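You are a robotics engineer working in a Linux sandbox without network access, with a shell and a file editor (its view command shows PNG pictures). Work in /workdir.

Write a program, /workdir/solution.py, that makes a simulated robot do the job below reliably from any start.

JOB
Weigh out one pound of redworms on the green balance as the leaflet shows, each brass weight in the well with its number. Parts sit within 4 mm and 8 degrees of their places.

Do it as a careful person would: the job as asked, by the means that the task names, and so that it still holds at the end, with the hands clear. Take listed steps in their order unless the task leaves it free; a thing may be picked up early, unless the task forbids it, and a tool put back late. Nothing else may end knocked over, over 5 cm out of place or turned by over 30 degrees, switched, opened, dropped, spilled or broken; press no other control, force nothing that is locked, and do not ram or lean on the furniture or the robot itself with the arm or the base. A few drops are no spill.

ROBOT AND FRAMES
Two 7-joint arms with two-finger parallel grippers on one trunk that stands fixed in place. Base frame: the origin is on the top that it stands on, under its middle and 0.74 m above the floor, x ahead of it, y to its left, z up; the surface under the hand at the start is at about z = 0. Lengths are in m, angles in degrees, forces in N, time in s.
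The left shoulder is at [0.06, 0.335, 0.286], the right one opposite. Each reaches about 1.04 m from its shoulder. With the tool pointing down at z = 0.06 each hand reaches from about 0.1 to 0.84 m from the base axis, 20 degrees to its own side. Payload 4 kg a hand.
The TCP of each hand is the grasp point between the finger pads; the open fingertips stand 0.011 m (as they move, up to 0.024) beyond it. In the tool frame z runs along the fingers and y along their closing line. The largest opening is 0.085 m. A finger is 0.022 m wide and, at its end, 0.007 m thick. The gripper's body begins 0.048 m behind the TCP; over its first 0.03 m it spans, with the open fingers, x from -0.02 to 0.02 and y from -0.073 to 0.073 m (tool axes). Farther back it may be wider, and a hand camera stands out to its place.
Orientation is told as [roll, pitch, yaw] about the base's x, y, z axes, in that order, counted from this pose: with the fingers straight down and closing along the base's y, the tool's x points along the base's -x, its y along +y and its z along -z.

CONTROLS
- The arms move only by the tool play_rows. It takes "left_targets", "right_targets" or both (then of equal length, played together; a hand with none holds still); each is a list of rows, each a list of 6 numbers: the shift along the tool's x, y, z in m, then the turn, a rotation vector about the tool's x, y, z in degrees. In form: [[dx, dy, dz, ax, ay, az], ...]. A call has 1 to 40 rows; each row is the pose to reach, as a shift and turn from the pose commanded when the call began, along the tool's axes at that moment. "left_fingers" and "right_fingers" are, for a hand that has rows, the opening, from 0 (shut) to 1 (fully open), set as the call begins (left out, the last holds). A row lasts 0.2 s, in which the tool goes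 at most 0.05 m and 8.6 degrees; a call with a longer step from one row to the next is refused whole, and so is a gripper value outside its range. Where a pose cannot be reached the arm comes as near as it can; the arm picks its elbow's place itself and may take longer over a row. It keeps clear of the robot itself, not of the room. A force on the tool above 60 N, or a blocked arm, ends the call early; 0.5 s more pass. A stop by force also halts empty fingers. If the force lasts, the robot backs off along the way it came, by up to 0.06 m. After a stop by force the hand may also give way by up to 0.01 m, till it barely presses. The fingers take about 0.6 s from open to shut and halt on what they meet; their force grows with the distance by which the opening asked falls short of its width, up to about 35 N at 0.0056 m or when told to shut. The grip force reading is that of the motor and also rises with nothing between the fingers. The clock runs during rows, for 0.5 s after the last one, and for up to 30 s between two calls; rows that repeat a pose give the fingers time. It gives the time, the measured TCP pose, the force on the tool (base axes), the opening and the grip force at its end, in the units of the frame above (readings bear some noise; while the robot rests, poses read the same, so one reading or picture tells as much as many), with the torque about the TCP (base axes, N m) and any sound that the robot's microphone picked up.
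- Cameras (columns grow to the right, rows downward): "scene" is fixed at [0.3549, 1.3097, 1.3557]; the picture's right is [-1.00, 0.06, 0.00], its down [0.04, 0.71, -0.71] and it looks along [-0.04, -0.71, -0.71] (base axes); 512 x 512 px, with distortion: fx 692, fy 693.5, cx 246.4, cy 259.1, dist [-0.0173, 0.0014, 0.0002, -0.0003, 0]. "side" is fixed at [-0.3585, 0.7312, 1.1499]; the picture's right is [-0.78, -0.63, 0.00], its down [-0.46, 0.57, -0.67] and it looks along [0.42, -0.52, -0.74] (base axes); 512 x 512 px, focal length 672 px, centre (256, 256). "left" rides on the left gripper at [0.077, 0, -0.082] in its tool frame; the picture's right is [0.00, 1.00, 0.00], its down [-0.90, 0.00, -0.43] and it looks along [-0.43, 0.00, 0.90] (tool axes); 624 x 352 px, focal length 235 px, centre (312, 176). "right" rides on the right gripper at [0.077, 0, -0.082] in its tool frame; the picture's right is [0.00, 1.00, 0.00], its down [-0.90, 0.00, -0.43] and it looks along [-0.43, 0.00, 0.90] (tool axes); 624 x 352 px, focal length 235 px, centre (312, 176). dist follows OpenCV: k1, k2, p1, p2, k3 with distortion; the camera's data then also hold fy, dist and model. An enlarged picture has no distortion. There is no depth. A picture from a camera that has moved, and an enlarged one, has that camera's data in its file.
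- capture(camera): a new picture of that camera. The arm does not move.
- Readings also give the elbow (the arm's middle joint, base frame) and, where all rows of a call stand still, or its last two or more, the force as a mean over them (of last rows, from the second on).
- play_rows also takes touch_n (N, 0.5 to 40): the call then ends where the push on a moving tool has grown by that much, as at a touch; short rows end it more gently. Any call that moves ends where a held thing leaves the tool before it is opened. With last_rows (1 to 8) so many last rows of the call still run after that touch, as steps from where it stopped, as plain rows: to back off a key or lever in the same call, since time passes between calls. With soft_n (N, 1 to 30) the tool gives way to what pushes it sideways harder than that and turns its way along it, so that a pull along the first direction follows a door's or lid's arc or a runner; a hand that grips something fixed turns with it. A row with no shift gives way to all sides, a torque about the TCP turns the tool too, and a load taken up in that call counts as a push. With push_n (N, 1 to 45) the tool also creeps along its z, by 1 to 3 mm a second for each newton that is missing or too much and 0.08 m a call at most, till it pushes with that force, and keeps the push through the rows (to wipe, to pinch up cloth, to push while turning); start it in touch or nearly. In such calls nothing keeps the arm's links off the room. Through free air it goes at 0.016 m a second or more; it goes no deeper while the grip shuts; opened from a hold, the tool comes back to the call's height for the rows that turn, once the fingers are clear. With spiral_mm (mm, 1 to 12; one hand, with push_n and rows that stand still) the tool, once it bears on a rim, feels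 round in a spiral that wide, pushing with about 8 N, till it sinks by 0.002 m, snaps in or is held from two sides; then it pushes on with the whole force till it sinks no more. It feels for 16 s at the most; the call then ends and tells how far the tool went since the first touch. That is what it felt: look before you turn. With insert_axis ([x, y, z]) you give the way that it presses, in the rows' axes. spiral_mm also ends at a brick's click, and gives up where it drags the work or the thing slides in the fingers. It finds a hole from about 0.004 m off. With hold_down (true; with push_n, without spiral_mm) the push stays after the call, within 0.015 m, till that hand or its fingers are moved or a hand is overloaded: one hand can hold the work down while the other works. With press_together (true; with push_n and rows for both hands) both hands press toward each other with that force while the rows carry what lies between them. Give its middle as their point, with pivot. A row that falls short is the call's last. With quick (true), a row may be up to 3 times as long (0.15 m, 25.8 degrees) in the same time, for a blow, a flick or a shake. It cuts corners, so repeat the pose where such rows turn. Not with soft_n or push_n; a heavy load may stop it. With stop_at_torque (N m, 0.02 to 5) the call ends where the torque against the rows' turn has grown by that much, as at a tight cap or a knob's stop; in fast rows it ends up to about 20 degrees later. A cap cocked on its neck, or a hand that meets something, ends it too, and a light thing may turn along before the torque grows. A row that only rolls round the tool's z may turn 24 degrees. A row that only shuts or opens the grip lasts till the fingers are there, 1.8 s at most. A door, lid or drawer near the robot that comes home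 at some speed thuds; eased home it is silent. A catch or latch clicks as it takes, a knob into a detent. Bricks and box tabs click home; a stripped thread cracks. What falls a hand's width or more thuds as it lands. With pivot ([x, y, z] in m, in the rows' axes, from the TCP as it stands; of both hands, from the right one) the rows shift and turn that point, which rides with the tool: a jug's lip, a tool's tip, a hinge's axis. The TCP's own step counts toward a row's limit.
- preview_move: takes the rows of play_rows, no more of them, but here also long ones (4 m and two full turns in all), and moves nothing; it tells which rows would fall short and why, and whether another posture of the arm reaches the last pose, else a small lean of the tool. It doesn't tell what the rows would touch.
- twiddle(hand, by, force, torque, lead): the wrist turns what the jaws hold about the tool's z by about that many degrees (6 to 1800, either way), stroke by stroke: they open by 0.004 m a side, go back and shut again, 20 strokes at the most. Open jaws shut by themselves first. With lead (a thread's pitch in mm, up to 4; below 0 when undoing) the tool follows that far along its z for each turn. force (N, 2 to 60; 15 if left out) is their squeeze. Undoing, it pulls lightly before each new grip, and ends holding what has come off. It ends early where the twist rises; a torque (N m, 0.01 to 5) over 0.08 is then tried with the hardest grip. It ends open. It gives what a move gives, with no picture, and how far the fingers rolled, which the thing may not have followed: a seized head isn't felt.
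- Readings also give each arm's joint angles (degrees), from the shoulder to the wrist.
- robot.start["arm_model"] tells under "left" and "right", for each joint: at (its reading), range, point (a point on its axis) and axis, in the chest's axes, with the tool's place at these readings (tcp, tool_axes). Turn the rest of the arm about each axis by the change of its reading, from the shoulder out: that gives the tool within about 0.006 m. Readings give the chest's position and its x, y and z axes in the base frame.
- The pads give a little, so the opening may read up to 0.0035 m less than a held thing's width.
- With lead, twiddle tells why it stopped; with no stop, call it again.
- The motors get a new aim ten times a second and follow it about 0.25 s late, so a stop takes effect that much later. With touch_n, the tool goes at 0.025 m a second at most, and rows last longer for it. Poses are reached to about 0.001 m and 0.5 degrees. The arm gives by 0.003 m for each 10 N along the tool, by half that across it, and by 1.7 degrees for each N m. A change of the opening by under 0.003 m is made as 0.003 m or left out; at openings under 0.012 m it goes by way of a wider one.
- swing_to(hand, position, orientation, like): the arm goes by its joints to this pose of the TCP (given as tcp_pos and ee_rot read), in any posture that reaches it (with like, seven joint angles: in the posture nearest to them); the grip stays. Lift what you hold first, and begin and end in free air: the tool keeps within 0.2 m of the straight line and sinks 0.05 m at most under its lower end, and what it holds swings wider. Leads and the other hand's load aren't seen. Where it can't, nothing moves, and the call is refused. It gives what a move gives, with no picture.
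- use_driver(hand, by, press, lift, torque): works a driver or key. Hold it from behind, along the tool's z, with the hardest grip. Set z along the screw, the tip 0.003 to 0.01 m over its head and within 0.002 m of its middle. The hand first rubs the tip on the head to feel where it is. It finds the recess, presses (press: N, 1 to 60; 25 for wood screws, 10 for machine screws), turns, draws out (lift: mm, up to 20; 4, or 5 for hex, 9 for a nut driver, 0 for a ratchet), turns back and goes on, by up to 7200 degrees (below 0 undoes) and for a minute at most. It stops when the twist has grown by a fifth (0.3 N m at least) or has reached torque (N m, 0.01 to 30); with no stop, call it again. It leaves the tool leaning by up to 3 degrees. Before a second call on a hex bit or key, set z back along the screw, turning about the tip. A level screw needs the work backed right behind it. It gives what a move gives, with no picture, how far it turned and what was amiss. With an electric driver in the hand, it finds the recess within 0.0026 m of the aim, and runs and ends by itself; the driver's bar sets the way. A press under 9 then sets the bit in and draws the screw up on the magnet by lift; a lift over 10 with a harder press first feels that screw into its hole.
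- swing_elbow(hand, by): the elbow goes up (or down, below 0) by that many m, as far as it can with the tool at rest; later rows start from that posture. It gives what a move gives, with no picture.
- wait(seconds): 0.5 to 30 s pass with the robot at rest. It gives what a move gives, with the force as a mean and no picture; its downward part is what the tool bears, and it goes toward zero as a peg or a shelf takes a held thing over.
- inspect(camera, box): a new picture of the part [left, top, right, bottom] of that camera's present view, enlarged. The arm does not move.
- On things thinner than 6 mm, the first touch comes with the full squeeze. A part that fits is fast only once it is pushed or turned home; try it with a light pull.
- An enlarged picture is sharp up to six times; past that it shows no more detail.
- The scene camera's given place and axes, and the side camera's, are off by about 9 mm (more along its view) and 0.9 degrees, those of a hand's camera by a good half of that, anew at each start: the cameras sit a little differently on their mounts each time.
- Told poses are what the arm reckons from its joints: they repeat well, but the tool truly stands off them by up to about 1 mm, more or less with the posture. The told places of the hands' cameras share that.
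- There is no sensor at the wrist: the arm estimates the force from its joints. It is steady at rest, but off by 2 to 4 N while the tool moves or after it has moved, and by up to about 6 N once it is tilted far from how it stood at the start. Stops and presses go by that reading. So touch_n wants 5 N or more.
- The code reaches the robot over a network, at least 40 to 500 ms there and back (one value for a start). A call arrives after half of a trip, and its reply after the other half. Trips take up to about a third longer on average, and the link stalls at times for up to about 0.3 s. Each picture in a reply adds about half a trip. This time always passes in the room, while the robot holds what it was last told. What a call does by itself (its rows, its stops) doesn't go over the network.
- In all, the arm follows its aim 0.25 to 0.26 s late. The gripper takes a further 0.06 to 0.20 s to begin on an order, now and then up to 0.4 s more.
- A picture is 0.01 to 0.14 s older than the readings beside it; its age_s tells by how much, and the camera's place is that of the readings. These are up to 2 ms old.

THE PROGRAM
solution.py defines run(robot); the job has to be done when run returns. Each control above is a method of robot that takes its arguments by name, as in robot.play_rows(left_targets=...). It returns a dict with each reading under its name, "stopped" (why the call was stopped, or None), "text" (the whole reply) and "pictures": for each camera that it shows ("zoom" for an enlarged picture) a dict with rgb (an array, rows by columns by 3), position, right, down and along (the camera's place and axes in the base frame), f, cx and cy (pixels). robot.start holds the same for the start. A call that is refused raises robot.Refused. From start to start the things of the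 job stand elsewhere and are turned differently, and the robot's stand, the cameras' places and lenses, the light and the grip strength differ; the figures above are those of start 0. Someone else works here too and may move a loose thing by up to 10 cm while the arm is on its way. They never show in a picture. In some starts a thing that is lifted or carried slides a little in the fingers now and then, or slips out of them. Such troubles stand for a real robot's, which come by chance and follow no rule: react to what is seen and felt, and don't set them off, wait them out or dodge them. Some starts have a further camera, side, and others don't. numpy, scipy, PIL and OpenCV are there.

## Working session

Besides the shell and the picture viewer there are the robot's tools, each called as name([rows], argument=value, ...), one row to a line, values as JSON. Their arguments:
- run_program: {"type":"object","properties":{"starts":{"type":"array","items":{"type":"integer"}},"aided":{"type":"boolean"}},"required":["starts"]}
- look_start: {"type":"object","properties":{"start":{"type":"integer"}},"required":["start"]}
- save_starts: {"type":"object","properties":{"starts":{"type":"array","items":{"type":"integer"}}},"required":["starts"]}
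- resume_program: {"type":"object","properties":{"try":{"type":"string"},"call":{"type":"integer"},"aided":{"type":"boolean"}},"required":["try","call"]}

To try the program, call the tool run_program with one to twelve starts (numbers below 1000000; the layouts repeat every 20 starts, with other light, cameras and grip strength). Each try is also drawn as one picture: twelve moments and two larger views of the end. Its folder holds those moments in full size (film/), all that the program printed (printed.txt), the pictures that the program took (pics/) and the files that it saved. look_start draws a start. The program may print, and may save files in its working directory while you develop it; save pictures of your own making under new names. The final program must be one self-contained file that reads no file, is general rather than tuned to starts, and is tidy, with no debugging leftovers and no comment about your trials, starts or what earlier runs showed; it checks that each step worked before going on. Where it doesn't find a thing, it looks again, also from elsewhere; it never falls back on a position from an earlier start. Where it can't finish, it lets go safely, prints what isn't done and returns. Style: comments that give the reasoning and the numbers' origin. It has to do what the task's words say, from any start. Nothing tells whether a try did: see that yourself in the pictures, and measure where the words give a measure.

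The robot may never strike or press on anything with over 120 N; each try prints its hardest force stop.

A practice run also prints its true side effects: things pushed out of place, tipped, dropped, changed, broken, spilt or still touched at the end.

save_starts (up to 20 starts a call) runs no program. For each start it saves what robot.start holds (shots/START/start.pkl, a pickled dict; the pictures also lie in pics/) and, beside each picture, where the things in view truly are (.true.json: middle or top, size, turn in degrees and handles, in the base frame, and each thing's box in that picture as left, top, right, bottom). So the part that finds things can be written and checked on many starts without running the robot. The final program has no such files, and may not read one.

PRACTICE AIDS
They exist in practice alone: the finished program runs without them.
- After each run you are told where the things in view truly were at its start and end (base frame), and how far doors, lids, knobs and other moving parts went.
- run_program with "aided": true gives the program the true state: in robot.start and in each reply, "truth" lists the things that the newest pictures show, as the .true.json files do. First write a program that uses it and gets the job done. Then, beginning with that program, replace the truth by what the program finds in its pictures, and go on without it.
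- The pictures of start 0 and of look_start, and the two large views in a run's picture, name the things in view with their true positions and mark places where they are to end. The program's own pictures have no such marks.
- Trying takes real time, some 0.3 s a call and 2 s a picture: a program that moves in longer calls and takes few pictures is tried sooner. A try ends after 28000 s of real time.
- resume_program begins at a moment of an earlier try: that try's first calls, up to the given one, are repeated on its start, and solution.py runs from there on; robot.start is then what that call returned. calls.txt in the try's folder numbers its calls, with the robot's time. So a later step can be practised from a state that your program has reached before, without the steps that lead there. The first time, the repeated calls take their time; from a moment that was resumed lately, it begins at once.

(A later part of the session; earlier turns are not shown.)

View /workdir/v/ends.png

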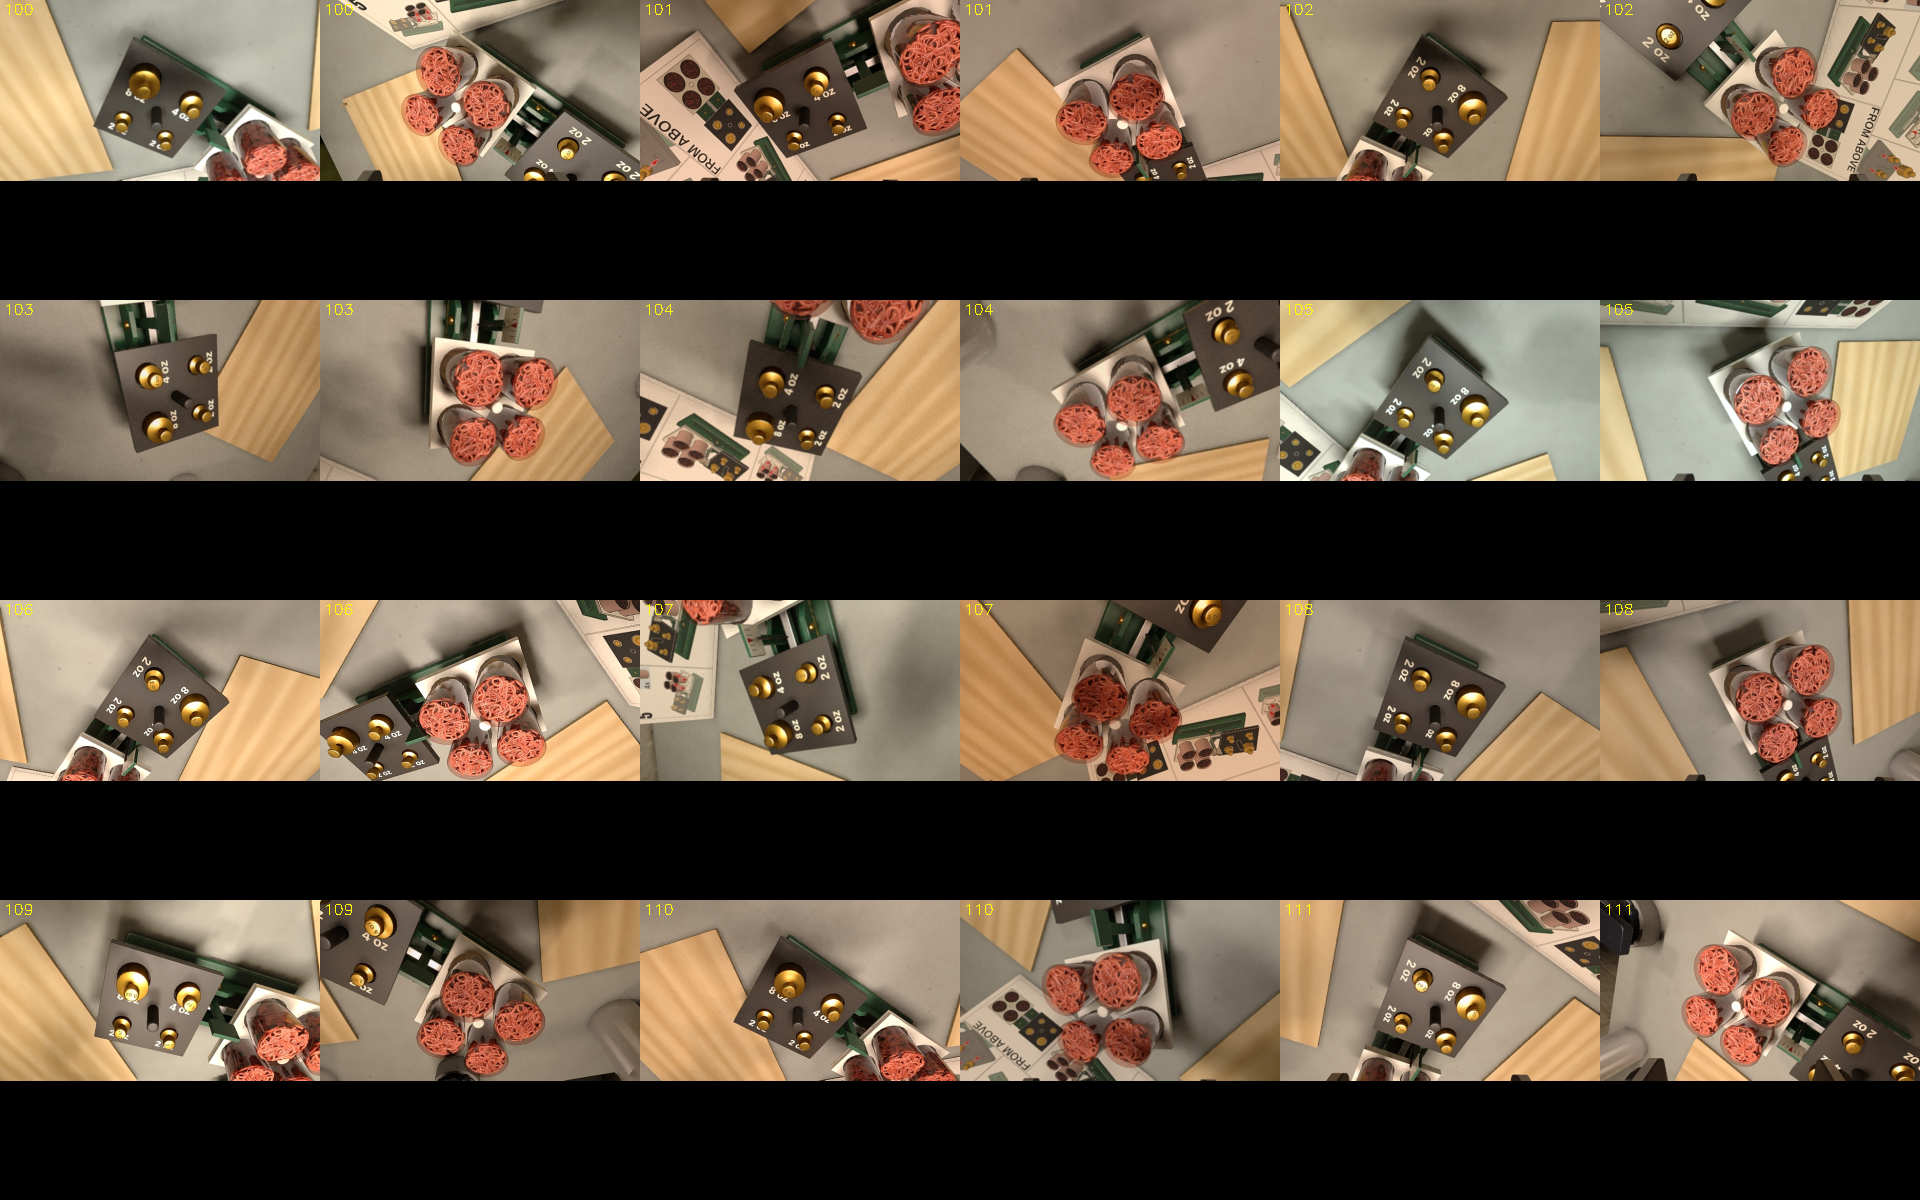

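run_program(starts=[112,113,114,115,116,117,118,119,124,130,134,136])

```text
start 112: the program ran to its end; ended at 1271 s after 395 calls; force stops 0; side effects: none; picture: runs/016_start112/film.png
truly, at the start (base frame, m): green counter balance middle [0.356, 0.051, 0.069], turned -141.0 degrees; black weight plate middle [0.453, 0.419, 0.04], turned 81.0 degrees; white cup holder middle [0.404, -0.445, 0.04], turned -68.0 degrees; eight ounce weight middle [0.238, 0.428, 0.031], turned 41.0 degrees; four ounce weight middle [0.185, 0.367, 0.014], turned 88.0 degrees; two ounce weight middle [0.3, 0.438, 0.024], turned 55.0 degrees; two ounce weight middle [0.487, 0.316, 0.024], turned 27.0 degrees; redworm portion middle [0.516, -0.191, 0.037], turned -118.0 degrees; redworm portion middle [0.18, -0.302, 0.037], turned -115.0 degrees; redworm portion middle [0.282, -0.253, 0.041], turned 96.0 degrees; redworm portion middle [0.227, -0.425, 0.041], turned -143.0 degrees; left pan carrier middle [0.422, 0.105, 0.072], turned to 0.0 degrees (shut -5.0, open 5.0); balance beam middle [0.356, 0.051, 0.046], turned to -0.0 degrees (shut -2.0, open 2.0); right pan carrier middle [0.29, -0.003, 0.072], turned to 0.0 degrees (shut -5.0, open 5.0); weights board middle [0.39, 0.335, 0.012], turned -90.0 degrees; portions board middle [0.369, -0.324, 0.012], turned -101.0 degrees
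truly, at the end (base frame, m): green counter balance middle [0.356, 0.051, 0.069], turned -141.0 degrees; black weight plate middle [0.422, 0.105, 0.107], turned -140.0 degrees; white cup holder middle [0.29, -0.002, 0.107], turned 39.0 degrees; eight ounce weight middle [0.467, 0.101, 0.114], turned -9.0 degrees; four ounce weight middle [0.418, 0.06, 0.11], turned 4.0 degrees; two ounce weight middle [0.426, 0.15, 0.107], turned 6.0 degrees; two ounce weight middle [0.377, 0.11, 0.107], turned -10.0 degrees; redworm portion middle [0.336, -0.007, 0.124], turned -16.0 degrees; redworm portion middle [0.247, 0.003, 0.124], turned 115.0 degrees; redworm portion middle [0.295, 0.043, 0.124], turned 165.0 degrees; redworm portion middle [0.286, -0.047, 0.124], turned -59.0 degrees; weights board middle [0.39, 0.335, 0.012], turned -90.0 degrees; portions board middle [0.369, -0.324, 0.012], turned -101.0 degrees
truly, parts that move: left pan carrier turns from -5 (shut) to 5 (open) degrees: 0 at the start, -1.7 to 2.2 on the way, 0.1 at the end; balance beam turns from -2 (shut) to 2 (open) degrees: -0 at the start, -2.2 to 1.7 on the way, -0.1 at the end; right pan carrier turns from -5 (shut) to 5 (open) degrees: 0 at the start, -1.7 to 2.2 on the way, 0.1 at the end
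One pound of redworms is weighed out.

start 113: the program ran to its end; ended at 1089 s after 371 calls; force stops 0; side effects: none; picture: runs/016_start113/film.png
truly, at the start (base frame, m): green counter balance middle [0.342, 0.023, 0.069], turned -179.0 degrees; black weight plate middle [0.398, 0.342, 0.04], turned -79.0 degrees; white cup holder middle [0.448, -0.311, 0.04], turned -109.0 degrees; eight ounce weight middle [0.217, 0.486, 0.031], turned 5.0 degrees; four ounce weight middle [0.211, 0.299, 0.027], turned 37.0 degrees; two ounce weight middle [0.276, 0.44, 0.024], turned -67.0 degrees; two ounce weight middle [0.342, 0.466, 0.024], turned -87.0 degrees; redworm portion middle [0.377, -0.128, 0.041], turned 91.0 degrees; redworm portion middle [0.259, -0.102, 0.041], turned 100.0 degrees; redworm portion middle [0.248, -0.228, 0.041], turned -116.0 degrees; redworm portion middle [0.238, -0.352, 0.041], turned -57.0 degrees; left pan carrier middle [0.427, 0.025, 0.072], turned to 0.0 degrees (shut -5.0, open 5.0); portions board middle [0.387, -0.247, 0.012], turned -95.0 degrees; balance beam middle [0.342, 0.023, 0.046], turned to -0.0 degrees (shut -2.0, open 2.0); right pan carrier middle [0.257, 0.021, 0.072], turned to 0.0 degrees (shut -5.0, open 5.0); leaflet middle [0.68, 0.07, 0.133], turned -90.0 degrees
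truly, at the end (base frame, m): green counter balance middle [0.342, 0.023, 0.069], turned -179.0 degrees; black weight plate middle [0.427, 0.024, 0.107], turned -179.0 degrees; white cup holder middle [0.257, 0.022, 0.107], turned -89.0 degrees; eight ounce weight middle [0.46, -0.007, 0.114], turned -69.0 degrees; four ounce weight middle [0.396, -0.008, 0.11], turned 98.0 degrees; two ounce weight middle [0.459, 0.056, 0.107], turned -125.0 degrees; two ounce weight middle [0.395, 0.055, 0.107], turned -147.0 degrees; redworm portion middle [0.29, -0.009, 0.124], turned -178.0 degrees; redworm portion middle [0.289, 0.054, 0.124], turned 72.0 degrees; redworm portion middle [0.227, -0.01, 0.124], turned -130.0 degrees; redworm portion middle [0.224, 0.054, 0.124], turned 79.0 degrees; weights board middle [0.369, 0.402, 0.012], turned -84.0 degrees; portions board middle [0.387, -0.247, 0.012], turned -95.0 degrees
truly, parts that move: left pan carrier turns from -5 (shut) to 5 (open) degrees: 0 at the start, -1.9 to 2.2 on the way, 0.1 at the end; balance beam turns from -2 (shut) to 2 (open) degrees: -0 at the start, -2.2 to 1.9 on the way, -0.1 at the end; right pan carrier turns from -5 (shut) to 5 (open) degrees: 0 at the start, -1.9 to 2.2 on the way, 0.1 at the end
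Setback: the black weight plate slipped out of the fingers.
One pound of redworms is weighed out.

start 114: the program ran to its end; ended at 1284 s after 337 calls; force stops 0; side effects: none; picture: runs/016_start114/film.png
truly, at the start (base frame, m): green counter balance middle [0.344, 0.01, 0.069], turned -167.0 degrees; black weight plate middle [0.362, 0.494, 0.04], turned -170.0 degrees; white cup holder middle [0.465, -0.313, 0.041], turned -32.0 degrees; eight ounce weight middle [0.175, 0.396, 0.031], turned 48.0 degrees; four ounce weight middle [0.262, 0.373, 0.027], turned 88.0 degrees; two ounce weight middle [0.131, 0.328, 0.01], turned -43.0 degrees; two ounce weight middle [0.465, 0.301, 0.024], turned -89.0 degrees; redworm portion middle [0.41, -0.146, 0.041], turned 123.0 degrees; redworm portion middle [0.115, -0.098, 0.032], turned -85.0 degrees; redworm portion middle [0.193, -0.228, 0.041], turned -95.0 degrees; redworm portion middle [0.228, -0.371, 0.041], turned 129.0 degrees; left pan carrier middle [0.427, 0.03, 0.072], turned to 0.0 degrees (shut -5.0, open 5.0); leaflet middle [0.63, 0.07, 0.133], turned -90.0 degrees; balance beam middle [0.344, 0.01, 0.046], turned to -0.0 degrees (shut -2.0, open 2.0); portions board middle [0.34, -0.245, 0.012], turned -90.0 degrees; right pan carrier middle [0.261, -0.01, 0.072], turned to 0.0 degrees (shut -5.0, open 5.0)
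truly, at the end (base frame, m): green counter balance middle [0.344, 0.01, 0.069], turned -167.0 degrees; black weight plate middle [0.427, 0.03, 0.104], turned -166.0 degrees; white cup holder middle [0.261, -0.01, 0.11], turned 13.0 degrees; eight ounce weight middle [0.465, 0.005, 0.11], turned 77.0 degrees; four ounce weight middle [0.403, -0.008, 0.107], turned 31.0 degrees; two ounce weight middle [0.12, 0.328, 0.01], turned -40.0 degrees; two ounce weight middle [0.388, 0.053, 0.104], turned -120.0 degrees; redworm portion middle [0.41, -0.146, 0.041], turned 123.0 degrees; redworm portion middle [0.115, -0.098, 0.032], turned -85.0 degrees; redworm portion middle [0.193, -0.228, 0.041], turned -95.0 degrees; redworm portion middle [0.228, -0.371, 0.041], turned 129.0 degrees; weights board middle [0.34, 0.385, 0.012], turned -90.0 degrees; portions board middle [0.34, -0.245, 0.012], turned -90.0 degrees
truly, parts that move: left pan carrier turns from -5 (shut) to 5 (open) degrees: 0 at the start, -2.1 to 2.2 on the way, 2.2 at the end; balance beam turns from -2 (shut) to 2 (open) degrees: -0 at the start, -2.2 to 2.1 on the way, -2.2 at the end; right pan carrier turns from -5 (shut) to 5 (open) degrees: 0 at the start, -2.1 to 2.2 on the way, 2.2 at the end
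Setback: the 2 oz weight slipped out of the fingers.
Setback: nothing that is due can be found and taken.
Setback: nothing that is due can be found and taken.
Setback: nothing that is due can be found and taken.
Setback: nothing that is due can be found and taken.
Setback: nothing that is due can be found and taken.
Setback: nothing that is due can be found and taken.
Setback: nothing that is due can be found and taken.
Setback: nothing that is due can be found and taken.
Not done: placing the 2 oz weight, placing the cup of redworms, placing the cup of redworms, placing the cup of redworms, placing the cup of redworms, seeing the beam level.

start 115: the program ran to its end; ended at 1125 s after 389 calls; force stops 0; side effects: none; picture: runs/016_start115/film.png
truly, at the start (base frame, m): green counter balance middle [0.31, 0.02, 0.069], turned -90.0 degrees; black weight plate middle [0.364, 0.403, 0.04], turned -133.0 degrees; white cup holder middle [0.474, -0.318, 0.04], turned 116.0 degrees; eight ounce weight middle [0.279, 0.249, 0.031], turned -112.0 degrees; four ounce weight middle [0.117, 0.26, 0.018], turned 164.0 degrees; two ounce weight middle [0.241, 0.383, 0.024], turned 23.0 degrees; two ounce weight middle [0.502, 0.265, 0.024], turned 62.0 degrees; redworm portion middle [0.456, -0.001, 0.032], turned 10.0 degrees; redworm portion middle [0.252, -0.17, 0.041], turned -4.0 degrees; redworm portion middle [0.105, -0.155, 0.032], turned 137.0 degrees; redworm portion middle [0.186, -0.368, 0.041], turned -13.0 degrees; left pan carrier middle [0.31, 0.105, 0.072], turned to 0.0 degrees (shut -5.0, open 5.0); leaflet middle [0.63, 0.02, 0.133], turned -90.0 degrees; balance beam middle [0.31, 0.02, 0.046], turned to -0.0 degrees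 (shut -2.0, open 2.0); right pan carrier middle [0.31, -0.065, 0.072], turned to 0.0 degrees (shut -5.0, open 5.0); portions board middle [0.34, -0.295, 0.012], turned -90.0 degrees
truly, at the end (base frame, m): green counter balance middle [0.31, 0.02, 0.069], turned -90.0 degrees; black weight plate middle [0.31, 0.104, 0.107], turned -90.0 degrees; white cup holder middle [0.311, -0.064, 0.107], turned 180.0 degrees; eight ounce weight middle [0.342, 0.136, 0.114], turned -125.0 degrees; four ounce weight middle [0.342, 0.073, 0.11], turned 134.0 degrees; two ounce weight middle [0.278, 0.137, 0.107], turned -37.0 degrees; two ounce weight middle [0.278, 0.072, 0.107], turned 16.0 degrees; redworm portion middle [0.343, -0.032, 0.124], turned 10.0 degrees; redworm portion middle [0.279, -0.032, 0.124], turned 55.0 degrees; redworm portion middle [0.343, -0.095, 0.124], turned 152.0 degrees; redworm portion middle [0.279, -0.097, 0.124], turned 53.0 degrees; weights board middle [0.341, 0.337, 0.012], turned -89.0 degrees; portions board middle [0.34, -0.295, 0.012], turned -90.0 degrees
truly, parts that move: left pan carrier turns from -5 (shut) to 5 (open) degrees: 0 at the start, -1.3 to 2.2 on the way, 0 at the end; balance beam turns from -2 (shut) to 2 (open) degrees: -0 at the start, -2.2 to 1.3 on the way, -0 at the end; right pan carrier turns from -5 (shut) to 5 (open) degrees: 0 at the start, -1.3 to 2.2 on the way, 0 at the end
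Setback: the cup of redworms could not be lifted.
One pound of redworms is weighed out.

start 116: the program ran to its end; ended at 1293 s after 404 calls; force stops 0; side effects: none; picture: runs/016_start116/film.png
truly, at the start (base frame, m): green counter balance middle [0.307, 0.127, 0.069], turned 28.0 degrees; black weight plate middle [0.359, 0.463, 0.04], turned 73.0 degrees; white cup holder middle [0.547, -0.22, 0.04], turned 139.0 degrees; eight ounce weight middle [0.235, 0.492, 0.031], turned -65.0 degrees; four ounce weight middle [0.17, 0.286, 0.018], turned 87.0 degrees; two ounce weight middle [0.201, 0.288, 0.01], turned 46.0 degrees; two ounce weight middle [0.482, 0.567, 0.024], turned 157.0 degrees; redworm portion middle [0.357, -0.077, 0.041], turned -73.0 degrees; redworm portion middle [0.124, -0.053, 0.032], turned 11.0 degrees; redworm portion middle [0.17, -0.21, 0.026], turned 116.0 degrees; redworm portion middle [0.293, -0.324, 0.041], turned -85.0 degrees; right pan carrier middle [0.382, 0.166, 0.072], turned to 0.0 degrees (shut -5.0, open 5.0); portions board middle [0.39, -0.195, 0.012], turned -90.0 degrees; balance beam middle [0.307, 0.127, 0.046], turned to -0.0 degrees (shut -2.0, open 2.0); leaflet middle [0.682, 0.114, 0.133], turned -90.0 degrees; weights board middle [0.395, 0.428, 0.012], turned -89.0 degrees
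truly, at the end (base frame, m): green counter balance middle [0.307, 0.127, 0.069], turned 28.0 degrees; black weight plate middle [0.232, 0.087, 0.107], turned 28.0 degrees; white cup holder middle [0.382, 0.166, 0.107], turned -152.0 degrees; eight ounce weight middle [0.189, 0.101, 0.114], turned -173.0 degrees; four ounce weight middle [0.245, 0.13, 0.11], turned 117.0 degrees; two ounce weight middle [0.219, 0.044, 0.107], turned 36.0 degrees; two ounce weight middle [0.275, 0.074, 0.107], turned 81.0 degrees; redworm portion middle [0.339, 0.179, 0.124], turned -120.0 degrees; redworm portion middle [0.368, 0.123, 0.124], turned -66.0 degrees; redworm portion middle [0.424, 0.153, 0.124], turned 64.0 degrees; redworm portion middle [0.395, 0.209, 0.124], turned 122.0 degrees; weights board middle [0.395, 0.428, 0.012], turned -89.0 degrees; portions board middle [0.39, -0.195, 0.012], turned -90.0 degrees
truly, parts that move: right pan carrier turns from -5 (shut) to 5 (open) degrees: 0 at the start, -2 to 2.2 on the way, 0 at the end; balance beam turns from -2 (shut) to 2 (open) degrees: -0 at the start, -2.2 to 2 on the way, -0 at the end; left pan carrier turns from -5 (shut) to 5 (open) degrees: 0 at the start, -2 to 2.2 on the way, 0 at the end
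One pound of redworms is weighed out.

start 117: the program ran to its end; ended at 1151 s after 384 calls; force stops 0; side effects: none; picture: runs/016_start117/film.png
truly, at the start (base frame, m): green counter balance middle [0.349, 0.162, 0.069], turned 21.0 degrees; black weight plate middle [0.436, 0.453, 0.04], turned 164.0 degrees; white cup holder middle [0.51, -0.19, 0.04], turned -81.0 degrees; eight ounce weight middle [0.306, 0.406, 0.031], turned -118.0 degrees; four ounce weight middle [0.187, 0.344, 0.014], turned 95.0 degrees; two ounce weight middle [0.219, 0.549, 0.024], turned -45.0 degrees; two ounce weight middle [0.346, 0.342, 0.024], turned 16.0 degrees; redworm portion middle [0.487, 0.012, 0.032], turned -97.0 degrees; redworm portion middle [0.314, -0.321, 0.041], turned -98.0 degrees; redworm portion middle [0.298, -0.164, 0.041], turned 101.0 degrees; redworm portion middle [0.117, -0.141, 0.032], turned -45.0 degrees; right pan carrier middle [0.428, 0.193, 0.072], turned to 0.0 degrees (shut -5.0, open 5.0); balance beam middle [0.349, 0.162, 0.046], turned to -0.0 degrees (shut -2.0, open 2.0); leaflet middle [0.68, 0.12, 0.133], turned -90.0 degrees; left pan carrier middle [0.27, 0.131, 0.072], turned to 0.0 degrees (shut -5.0, open 5.0); weights board middle [0.39, 0.436, 0.012], turned -88.0 degrees
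truly, at the end (base frame, m): green counter balance middle [0.349, 0.162, 0.069], turned 21.0 degrees; black weight plate middle [0.27, 0.132, 0.107], turned 21.0 degrees; white cup holder middle [0.429, 0.193, 0.107], turned -69.0 degrees; eight ounce weight middle [0.229, 0.15, 0.114], turned 174.0 degrees; four ounce weight middle [0.289, 0.172, 0.11], turned -160.0 degrees; two ounce weight middle [0.252, 0.091, 0.107], turned -159.0 degrees; two ounce weight middle [0.312, 0.113, 0.107], turned -24.0 degrees; redworm portion middle [0.387, 0.211, 0.124], turned -75.0 degrees; redworm portion middle [0.446, 0.234, 0.124], turned 102.0 degrees; redworm portion middle [0.41, 0.151, 0.124], turned 121.0 degrees; redworm portion middle [0.47, 0.175, 0.124], turned 37.0 degrees; weights board middle [0.39, 0.436, 0.012], turned -88.0 degrees; portions board middle [0.39, -0.195, 0.012], turned -90.0 degrees
truly, parts that move: right pan carrier turns from -5 (shut) to 5 (open) degrees: 0 at the start, -1.2 to 2.2 on the way, -0 at the end; balance beam turns from -2 (shut) to 2 (open) degrees: -0 at the start, -2.2 to 1.2 on the way, 0 at the end; left pan carrier turns from -5 (shut) to 5 (open) degrees: 0 at the start, -1.2 to 2.2 on the way, -0 at the end
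Setback: the fingers did not close on the black weight plate as they should.
One pound of redworms is weighed out.

start 118: the program ran to its end; ended at 1341 s after 445 calls; force stops 0; side effects: none; picture: runs/016_start118/film.png
truly, at the start (base frame, m): green counter balance middle [0.253, -0.037, 0.069], turned -30.0 degrees; black weight plate middle [0.414, 0.424, 0.04], turned -13.0 degrees; white cup holder middle [0.473, -0.415, 0.041], turned 78.0 degrees; eight ounce weight middle [0.047, 0.182, 0.022], turned 105.0 degrees; four ounce weight middle [0.233, 0.37, 0.027], turned -172.0 degrees; two ounce weight middle [0.29, 0.217, 0.024], turned 145.0 degrees; two ounce weight middle [0.416, 0.228, 0.024], turned 156.0 degrees; redworm portion middle [0.465, -0.09, 0.032], turned -69.0 degrees; redworm portion middle [0.153, -0.3, 0.037], turned -68.0 degrees; redworm portion middle [0.254, -0.213, 0.041], turned -163.0 degrees; redworm portion middle [0.226, -0.481, 0.041], turned -122.0 degrees; leaflet middle [0.63, -0.03, 0.133], turned -90.0 degrees; right pan carrier middle [0.327, -0.08, 0.072], turned to 0.0 degrees (shut -5.0, open 5.0); portions board middle [0.34, -0.345, 0.012], turned -90.0 degrees; balance beam middle [0.253, -0.037, 0.046], turned to -0.0 degrees (shut -2.0, open 2.0); weights board middle [0.34, 0.285, 0.012], turned -90.0 degrees
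truly, at the end (base frame, m): green counter balance middle [0.253, -0.037, 0.069], turned -30.0 degrees; black weight plate middle [0.179, 0.005, 0.107], turned -30.0 degrees; white cup holder middle [0.326, -0.079, 0.107], turned 150.0 degrees; eight ounce weight middle [0.167, 0.05, 0.114], turned 149.0 degrees; four ounce weight middle [0.223, 0.016, 0.11], turned 144.0 degrees; two ounce weight middle [0.135, -0.008, 0.107], turned 99.0 degrees; two ounce weight middle [0.192, -0.038, 0.107], turned 95.0 degrees; redworm portion middle [0.316, -0.035, 0.124], turned -54.0 degrees; redworm portion middle [0.338, -0.123, 0.124], turned 54.0 degrees; redworm portion middle [0.283, -0.09, 0.124], turned -148.0 degrees; redworm portion middle [0.37, -0.067, 0.124], turned -96.0 degrees; portions board middle [0.34, -0.345, 0.012], turned -90.0 degrees; weights board middle [0.34, 0.285, 0.012], turned -90.0 degrees
truly, parts that move: right pan carrier turns from -5 (shut) to 5 (open) degrees: 0 at the start, -1.7 to 2.2 on the way, 0.1 at the end; balance beam turns from -2 (shut) to 2 (open) degrees: -0 at the start, -2.2 to 1.7 on the way, -0.1 at the end; left pan carrier turns from -5 (shut) to 5 (open) degrees: 0 at the start, -1.7 to 2.2 on the way, 0.1 at the end
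Setback: the 4 oz weight slipped out of the fingers.
Setback: the fingers did not close on the 4 oz weight as they should.
Setback: the 4 oz weight slipped out of the fingers.
One pound of redworms is weighed out.

start 119: the program ran to its end; ended at 1049 s after 344 calls; force stops 0; side effects: none; picture: runs/016_start119/film.png
truly, at the start (base frame, m): green counter balance middle [0.314, 0.038, 0.069], turned 172.0 degrees; black weight plate middle [0.513, 0.461, 0.04], turned 35.0 degrees; white cup holder middle [0.423, -0.243, 0.04], turned -10.0 degrees; eight ounce weight middle [0.141, 0.41, 0.022], turned -116.0 degrees; four ounce weight middle [0.264, 0.567, 0.027], turned 169.0 degrees; two ounce weight middle [0.257, 0.502, 0.024], turned -83.0 degrees; two ounce weight middle [0.381, 0.345, 0.024], turned -94.0 degrees; redworm portion middle [0.362, -0.096, 0.041], turned 120.0 degrees; redworm portion middle [0.262, -0.102, 0.041], turned -176.0 degrees; redworm portion middle [0.145, -0.096, 0.032], turned -142.0 degrees; redworm portion middle [0.297, -0.203, 0.041], turned -35.0 degrees; left pan carrier middle [0.398, 0.026, 0.072], turned to 0.0 degrees (shut -5.0, open 5.0); portions board middle [0.39, -0.195, 0.012], turned -90.0 degrees; balance beam middle [0.314, 0.038, 0.046], turned to -0.0 degrees (shut -2.0, open 2.0); right pan carrier middle [0.23, 0.05, 0.072], turned to 0.0 degrees (shut -5.0, open 5.0); leaflet middle [0.68, 0.12, 0.133], turned -90.0 degrees
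truly, at the end (base frame, m): green counter balance middle [0.314, 0.038, 0.069], turned 172.0 degrees; black weight plate middle [0.398, 0.026, 0.107], turned 172.0 degrees; white cup holder middle [0.231, 0.051, 0.107], turned 82.0 degrees; eight ounce weight middle [0.425, -0.01, 0.114], turned -110.0 degrees; four ounce weight middle [0.362, 0.0, 0.11], turned 72.0 degrees; two ounce weight middle [0.434, 0.053, 0.107], turned -151.0 degrees; two ounce weight middle [0.37, 0.063, 0.107], turned -131.0 degrees; redworm portion middle [0.257, 0.015, 0.124], turned -158.0 degrees; redworm portion middle [0.267, 0.079, 0.124], turned -109.0 degrees; redworm portion middle [0.204, 0.087, 0.124], turned 135.0 degrees; redworm portion middle [0.195, 0.025, 0.124], turned -14.0 degrees; weights board middle [0.39, 0.435, 0.012], turned -90.0 degrees; portions board middle [0.39, -0.195, 0.012], turned -90.0 degrees
truly, parts that move: left pan carrier turns from -5 (shut) to 5 (open) degrees: 0 at the start, -2.2 to 2.2 on the way, 0.1 at the end; balance beam turns from -2 (shut) to 2 (open) degrees: -0 at the start, -2.2 to 2.2 on the way, -0.1 at the end; right pan carrier turns from -5 (shut) to 5 (open) degrees: 0 at the start, -2.2 to 2.2 on the way, 0.1 at the end
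One pound of redworms is weighed out.

start 124: the program ran to its end; ended at 1873 s after 579 calls; force stops 0; side effects: none; picture: runs/016_start124/film.png
truly, at the start (base frame, m): green counter balance middle [0.339, 0.215, 0.069], turned -167.0 degrees; black weight plate middle [0.377, 0.635, 0.039], turned -19.0 degrees; white cup holder middle [0.398, -0.279, 0.04], turned -77.0 degrees; eight ounce weight middle [0.26, 0.503, 0.031], turned 127.0 degrees; four ounce weight middle [0.252, 0.35, 0.027], turned 152.0 degrees; two ounce weight middle [0.223, 0.663, 0.01], turned 22.0 degrees; two ounce weight middle [0.423, 0.487, 0.024], turned -29.0 degrees; redworm portion middle [0.447, 0.056, 0.032], turned 160.0 degrees; redworm portion middle [0.122, 0.034, 0.026], turned -111.0 degrees; redworm portion middle [0.24, -0.13, 0.041], turned 15.0 degrees; redworm portion middle [0.143, -0.228, 0.036], turned 143.0 degrees; left pan carrier middle [0.422, 0.235, 0.072], turned to 0.0 degrees (shut -5.0, open 5.0); balance beam middle [0.339, 0.215, 0.046], turned to -0.0 degrees (shut -2.0, open 2.0); right pan carrier middle [0.256, 0.195, 0.072], turned to 0.0 degrees (shut -5.0, open 5.0); weights board middle [0.34, 0.485, 0.012], turned -90.0 degrees; portions board middle [0.338, -0.146, 0.012], turned -89.0 degrees
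truly, at the end (base frame, m): green counter balance middle [0.339, 0.215, 0.069], turned -167.0 degrees; black weight plate middle [0.422, 0.235, 0.107], turned -167.0 degrees; white cup holder middle [0.257, 0.195, 0.107], turned 14.0 degrees; eight ounce weight middle [0.461, 0.211, 0.114], turned 66.0 degrees; four ounce weight middle [0.399, 0.197, 0.11], turned -98.0 degrees; two ounce weight middle [0.447, 0.273, 0.107], turned -43.0 degrees; two ounce weight middle [0.384, 0.257, 0.107], turned -60.0 degrees; redworm portion middle [0.296, 0.172, 0.124], turned 143.0 degrees; redworm portion middle [0.218, 0.219, 0.124], turned 153.0 degrees; redworm portion middle [0.28, 0.233, 0.124], turned 29.0 degrees; redworm portion middle [0.235, 0.157, 0.124], turned 97.0 degrees; weights board middle [0.34, 0.485, 0.012], turned -90.0 degrees; portions board middle [0.338, -0.146, 0.012], turned -89.0 degrees; left pan carrier middle [0.422, 0.235, 0.072], turned to 0.1 degrees (shut -5.0, open 5.0); right pan carrier middle [0.256, 0.195, 0.072], turned to 0.1 degrees (shut -5.0, open 5.0); balance beam middle [0.339, 0.215, 0.046], turned to -0.1 degrees (shut -2.0, open 2.0)
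truly, parts that move: left pan carrier turns from -5 (shut) to 5 (open) degrees: 0 at the start, -1.8 to 2.2 on the way, 0.1 at the end; balance beam turns from -2 (shut) to 2 (open) degrees: -0 at the start, -2.2 to 1.8 on the way, -0.1 at the end; right pan carrier turns from -5 (shut) to 5 (open) degrees: 0 at the start, -1.8 to 2.2 on the way, 0.1 at the end
Setback: the white cup holder slipped out of the fingers.
Setback: the 4 oz weight slipped out of the fingers.
Setback: the 2 oz weight slipped out of the fingers.
Setback: the cup of redworms could not be lifted.
One pound of redworms is weighed out.

start 130: the program ran to its end; ended at 1943 s after 577 calls; force stops 0; side effects: none; picture: runs/016_start130/film.png
truly, at the start (base frame, m): green counter balance middle [0.338, 0.046, 0.069], turned 42.0 degrees; black weight plate middle [0.366, 0.306, 0.04], turned 105.0 degrees; white cup holder middle [0.477, -0.325, 0.041], turned 105.0 degrees; eight ounce weight middle [0.272, 0.515, 0.031], turned 150.0 degrees; four ounce weight middle [0.192, 0.496, 0.027], turned 147.0 degrees; two ounce weight middle [0.162, 0.33, 0.024], turned -59.0 degrees; two ounce weight middle [0.533, 0.433, 0.01], turned -85.0 degrees; redworm portion middle [0.31, -0.142, 0.041], turned 59.0 degrees; redworm portion middle [0.155, -0.376, 0.038], turned -7.0 degrees; redworm portion middle [0.116, -0.241, 0.026], turned -94.0 degrees; redworm portion middle [0.262, -0.37, 0.041], turned -54.0 degrees; right pan carrier middle [0.401, 0.102, 0.072], turned to 0.0 degrees (shut -5.0, open 5.0); leaflet middle [0.627, 0.083, 0.133], turned -90.0 degrees; left pan carrier middle [0.275, -0.011, 0.072], turned to 0.0 degrees (shut -5.0, open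 5.0); portions board middle [0.34, -0.245, 0.012], turned -90.0 degrees; balance beam middle [0.338, 0.046, 0.046], turned to -0.0 degrees (shut -2.0, open 2.0)
truly, at the end (base frame, m): green counter balance middle [0.338, 0.046, 0.069], turned 42.0 degrees; black weight plate middle [0.274, -0.01, 0.107], turned 42.0 degrees; white cup holder middle [0.401, 0.103, 0.107], turned 132.0 degrees; eight ounce weight middle [0.229, -0.007, 0.114], turned 40.0 degrees; four ounce weight middle [0.277, 0.035, 0.11], turned 2.0 degrees; two ounce weight middle [0.32, -0.013, 0.107], turned -46.0 degrees; two ounce weight middle [0.272, -0.056, 0.107], turned 41.0 degrees; redworm portion middle [0.356, 0.105, 0.124], turned 26.0 degrees; redworm portion middle [0.399, 0.058, 0.124], turned -55.0 degrees; redworm portion middle [0.445, 0.1, 0.124], turned -48.0 degrees; redworm portion middle [0.404, 0.148, 0.124], turned 26.0 degrees; weights board middle [0.329, 0.395, 0.012], turned -93.0 degrees; portions board middle [0.34, -0.245, 0.012], turned -90.0 degrees
truly, parts that move: right pan carrier turns from -5 (shut) to 5 (open) degrees: 0 at the start, -2.2 to 2.2 on the way, 0.1 at the end; left pan carrier turns from -5 (shut) to 5 (open) degrees: 0 at the start, -2.2 to 2.2 on the way, 0.1 at the end; balance beam turns from -2 (shut) to 2 (open) degrees: -0 at the start, -2.2 to 2.2 on the way, -0.1 at the end
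Setback: the 4 oz weight slipped out of the fingers.
Setback: the 2 oz weight slipped out of the fingers.
Setback: the cup of redworms slipped out of the fingers.
Setback: the cup of redworms is no longer where it was.
One pound of redworms is weighed out.

start 134: the program ran to its end; ended at 1170 s after 390 calls; force stops 0; side effects: none; picture: runs/016_start134/film.png
truly, at the start (base frame, m): green counter balance middle [0.344, 0.01, 0.069], turned -167.0 degrees; black weight plate middle [0.362, 0.494, 0.04], turned -170.0 degrees; white cup holder middle [0.465, -0.313, 0.041], turned -32.0 degrees; eight ounce weight middle [0.175, 0.396, 0.031], turned 48.0 degrees; four ounce weight middle [0.262, 0.373, 0.027], turned 88.0 degrees; two ounce weight middle [0.131, 0.328, 0.01], turned -43.0 degrees; two ounce weight middle [0.465, 0.301, 0.024], turned -89.0 degrees; redworm portion middle [0.41, -0.146, 0.041], turned 123.0 degrees; redworm portion middle [0.115, -0.098, 0.032], turned -85.0 degrees; redworm portion middle [0.193, -0.228, 0.041], turned -95.0 degrees; redworm portion middle [0.228, -0.371, 0.041], turned 129.0 degrees; leaflet middle [0.63, 0.07, 0.133], turned -90.0 degrees; left pan carrier middle [0.427, 0.03, 0.072], turned to 0.0 degrees (shut -5.0, open 5.0); portions board middle [0.34, -0.245, 0.012], turned -90.0 degrees; weights board middle [0.34, 0.385, 0.012], turned -90.0 degrees; balance beam middle [0.344, 0.01, 0.046], turned to -0.0 degrees (shut -2.0, open 2.0)
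truly, at the end (base frame, m): green counter balance middle [0.344, 0.01, 0.069], turned -167.0 degrees; black weight plate middle [0.427, 0.03, 0.107], turned -166.0 degrees; white cup holder middle [0.262, -0.009, 0.107], turned 14.0 degrees; eight ounce weight middle [0.465, 0.006, 0.114], turned 77.0 degrees; four ounce weight middle [0.403, -0.009, 0.11], turned 28.0 degrees; two ounce weight middle [0.451, 0.068, 0.107], turned -156.0 degrees; two ounce weight middle [0.388, 0.054, 0.107], turned -121.0 degrees; redworm portion middle [0.301, -0.033, 0.124], turned -133.0 degrees; redworm portion middle [0.286, 0.031, 0.124], turned -86.0 degrees; redworm portion middle [0.222, 0.015, 0.124], turned 10.0 degrees; redworm portion middle [0.239, -0.047, 0.124], turned 170.0 degrees; weights board middle [0.34, 0.385, 0.012], turned -90.0 degrees; portions board middle [0.34, -0.245, 0.012], turned -90.0 degrees
truly, parts that move: left pan carrier turns from -5 (shut) to 5 (open) degrees: 0 at the start, -1.8 to 2.2 on the way, 0 at the end; balance beam turns from -2 (shut) to 2 (open) degrees: -0 at the start, -2.2 to 1.8 on the way, -0 at the end; right pan carrier turns from -5 (shut) to 5 (open) degrees: 0 at the start, -1.8 to 2.2 on the way, 0 at the end
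One pound of redworms is weighed out.

start 136: the program ran to its end; ended at 1175 s after 399 calls; force stops 0; side effects: none; picture: runs/016_start136/film.png
truly, at the start (base frame, m): green counter balance middle [0.307, 0.127, 0.069], turned 28.0 degrees; black weight plate middle [0.359, 0.463, 0.04], turned 73.0 degrees; white cup holder middle [0.547, -0.22, 0.04], turned 139.0 degrees; eight ounce weight middle [0.235, 0.492, 0.031], turned -65.0 degrees; four ounce weight middle [0.17, 0.286, 0.018], turned 87.0 degrees; two ounce weight middle [0.201, 0.288, 0.01], turned 46.0 degrees; two ounce weight middle [0.482, 0.567, 0.024], turned 157.0 degrees; redworm portion middle [0.357, -0.077, 0.041], turned -73.0 degrees; redworm portion middle [0.124, -0.053, 0.032], turned 11.0 degrees; redworm portion middle [0.17, -0.21, 0.026], turned 116.0 degrees; redworm portion middle [0.293, -0.324, 0.041], turned -85.0 degrees; right pan carrier middle [0.382, 0.166, 0.072], turned to 0.0 degrees (shut -5.0, open 5.0); portions board middle [0.39, -0.195, 0.012], turned -90.0 degrees; balance beam middle [0.307, 0.127, 0.046], turned to -0.0 degrees (shut -2.0, open 2.0); left pan carrier middle [0.232, 0.088, 0.072], turned to 0.0 degrees (shut -5.0, open 5.0); weights board middle [0.395, 0.428, 0.012], turned -89.0 degrees
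truly, at the end (base frame, m): green counter balance middle [0.307, 0.127, 0.069], turned 28.0 degrees; black weight plate middle [0.231, 0.087, 0.107], turned 27.0 degrees; white cup holder middle [0.382, 0.167, 0.107], turned -152.0 degrees; eight ounce weight middle [0.188, 0.1, 0.114], turned -173.0 degrees; four ounce weight middle [0.245, 0.13, 0.11], turned 117.0 degrees; two ounce weight middle [0.218, 0.043, 0.107], turned 13.0 degrees; two ounce weight middle [0.274, 0.073, 0.107], turned 78.0 degrees; redworm portion middle [0.338, 0.181, 0.124], turned -120.0 degrees; redworm portion middle [0.367, 0.124, 0.124], turned -67.0 degrees; redworm portion middle [0.424, 0.153, 0.124], turned 63.0 degrees; redworm portion middle [0.395, 0.208, 0.124], turned 124.0 degrees; weights board middle [0.395, 0.428, 0.012], turned -89.0 degrees; portions board middle [0.39, -0.195, 0.012], turned -90.0 degrees
truly, parts that move: right pan carrier turns from -5 (shut) to 5 (open) degrees: 0 at the start, -2.2 to 2.2 on the way, 0 at the end; balance beam turns from -2 (shut) to 2 (open) degrees: -0 at the start, -2.2 to 2.2 on the way, -0 at the end; left pan carrier turns from -5 (shut) to 5 (open) degrees: 0 at the start, -2.2 to 2.2 on the way, 0 at the end
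One pound of redworms is weighed out.
```

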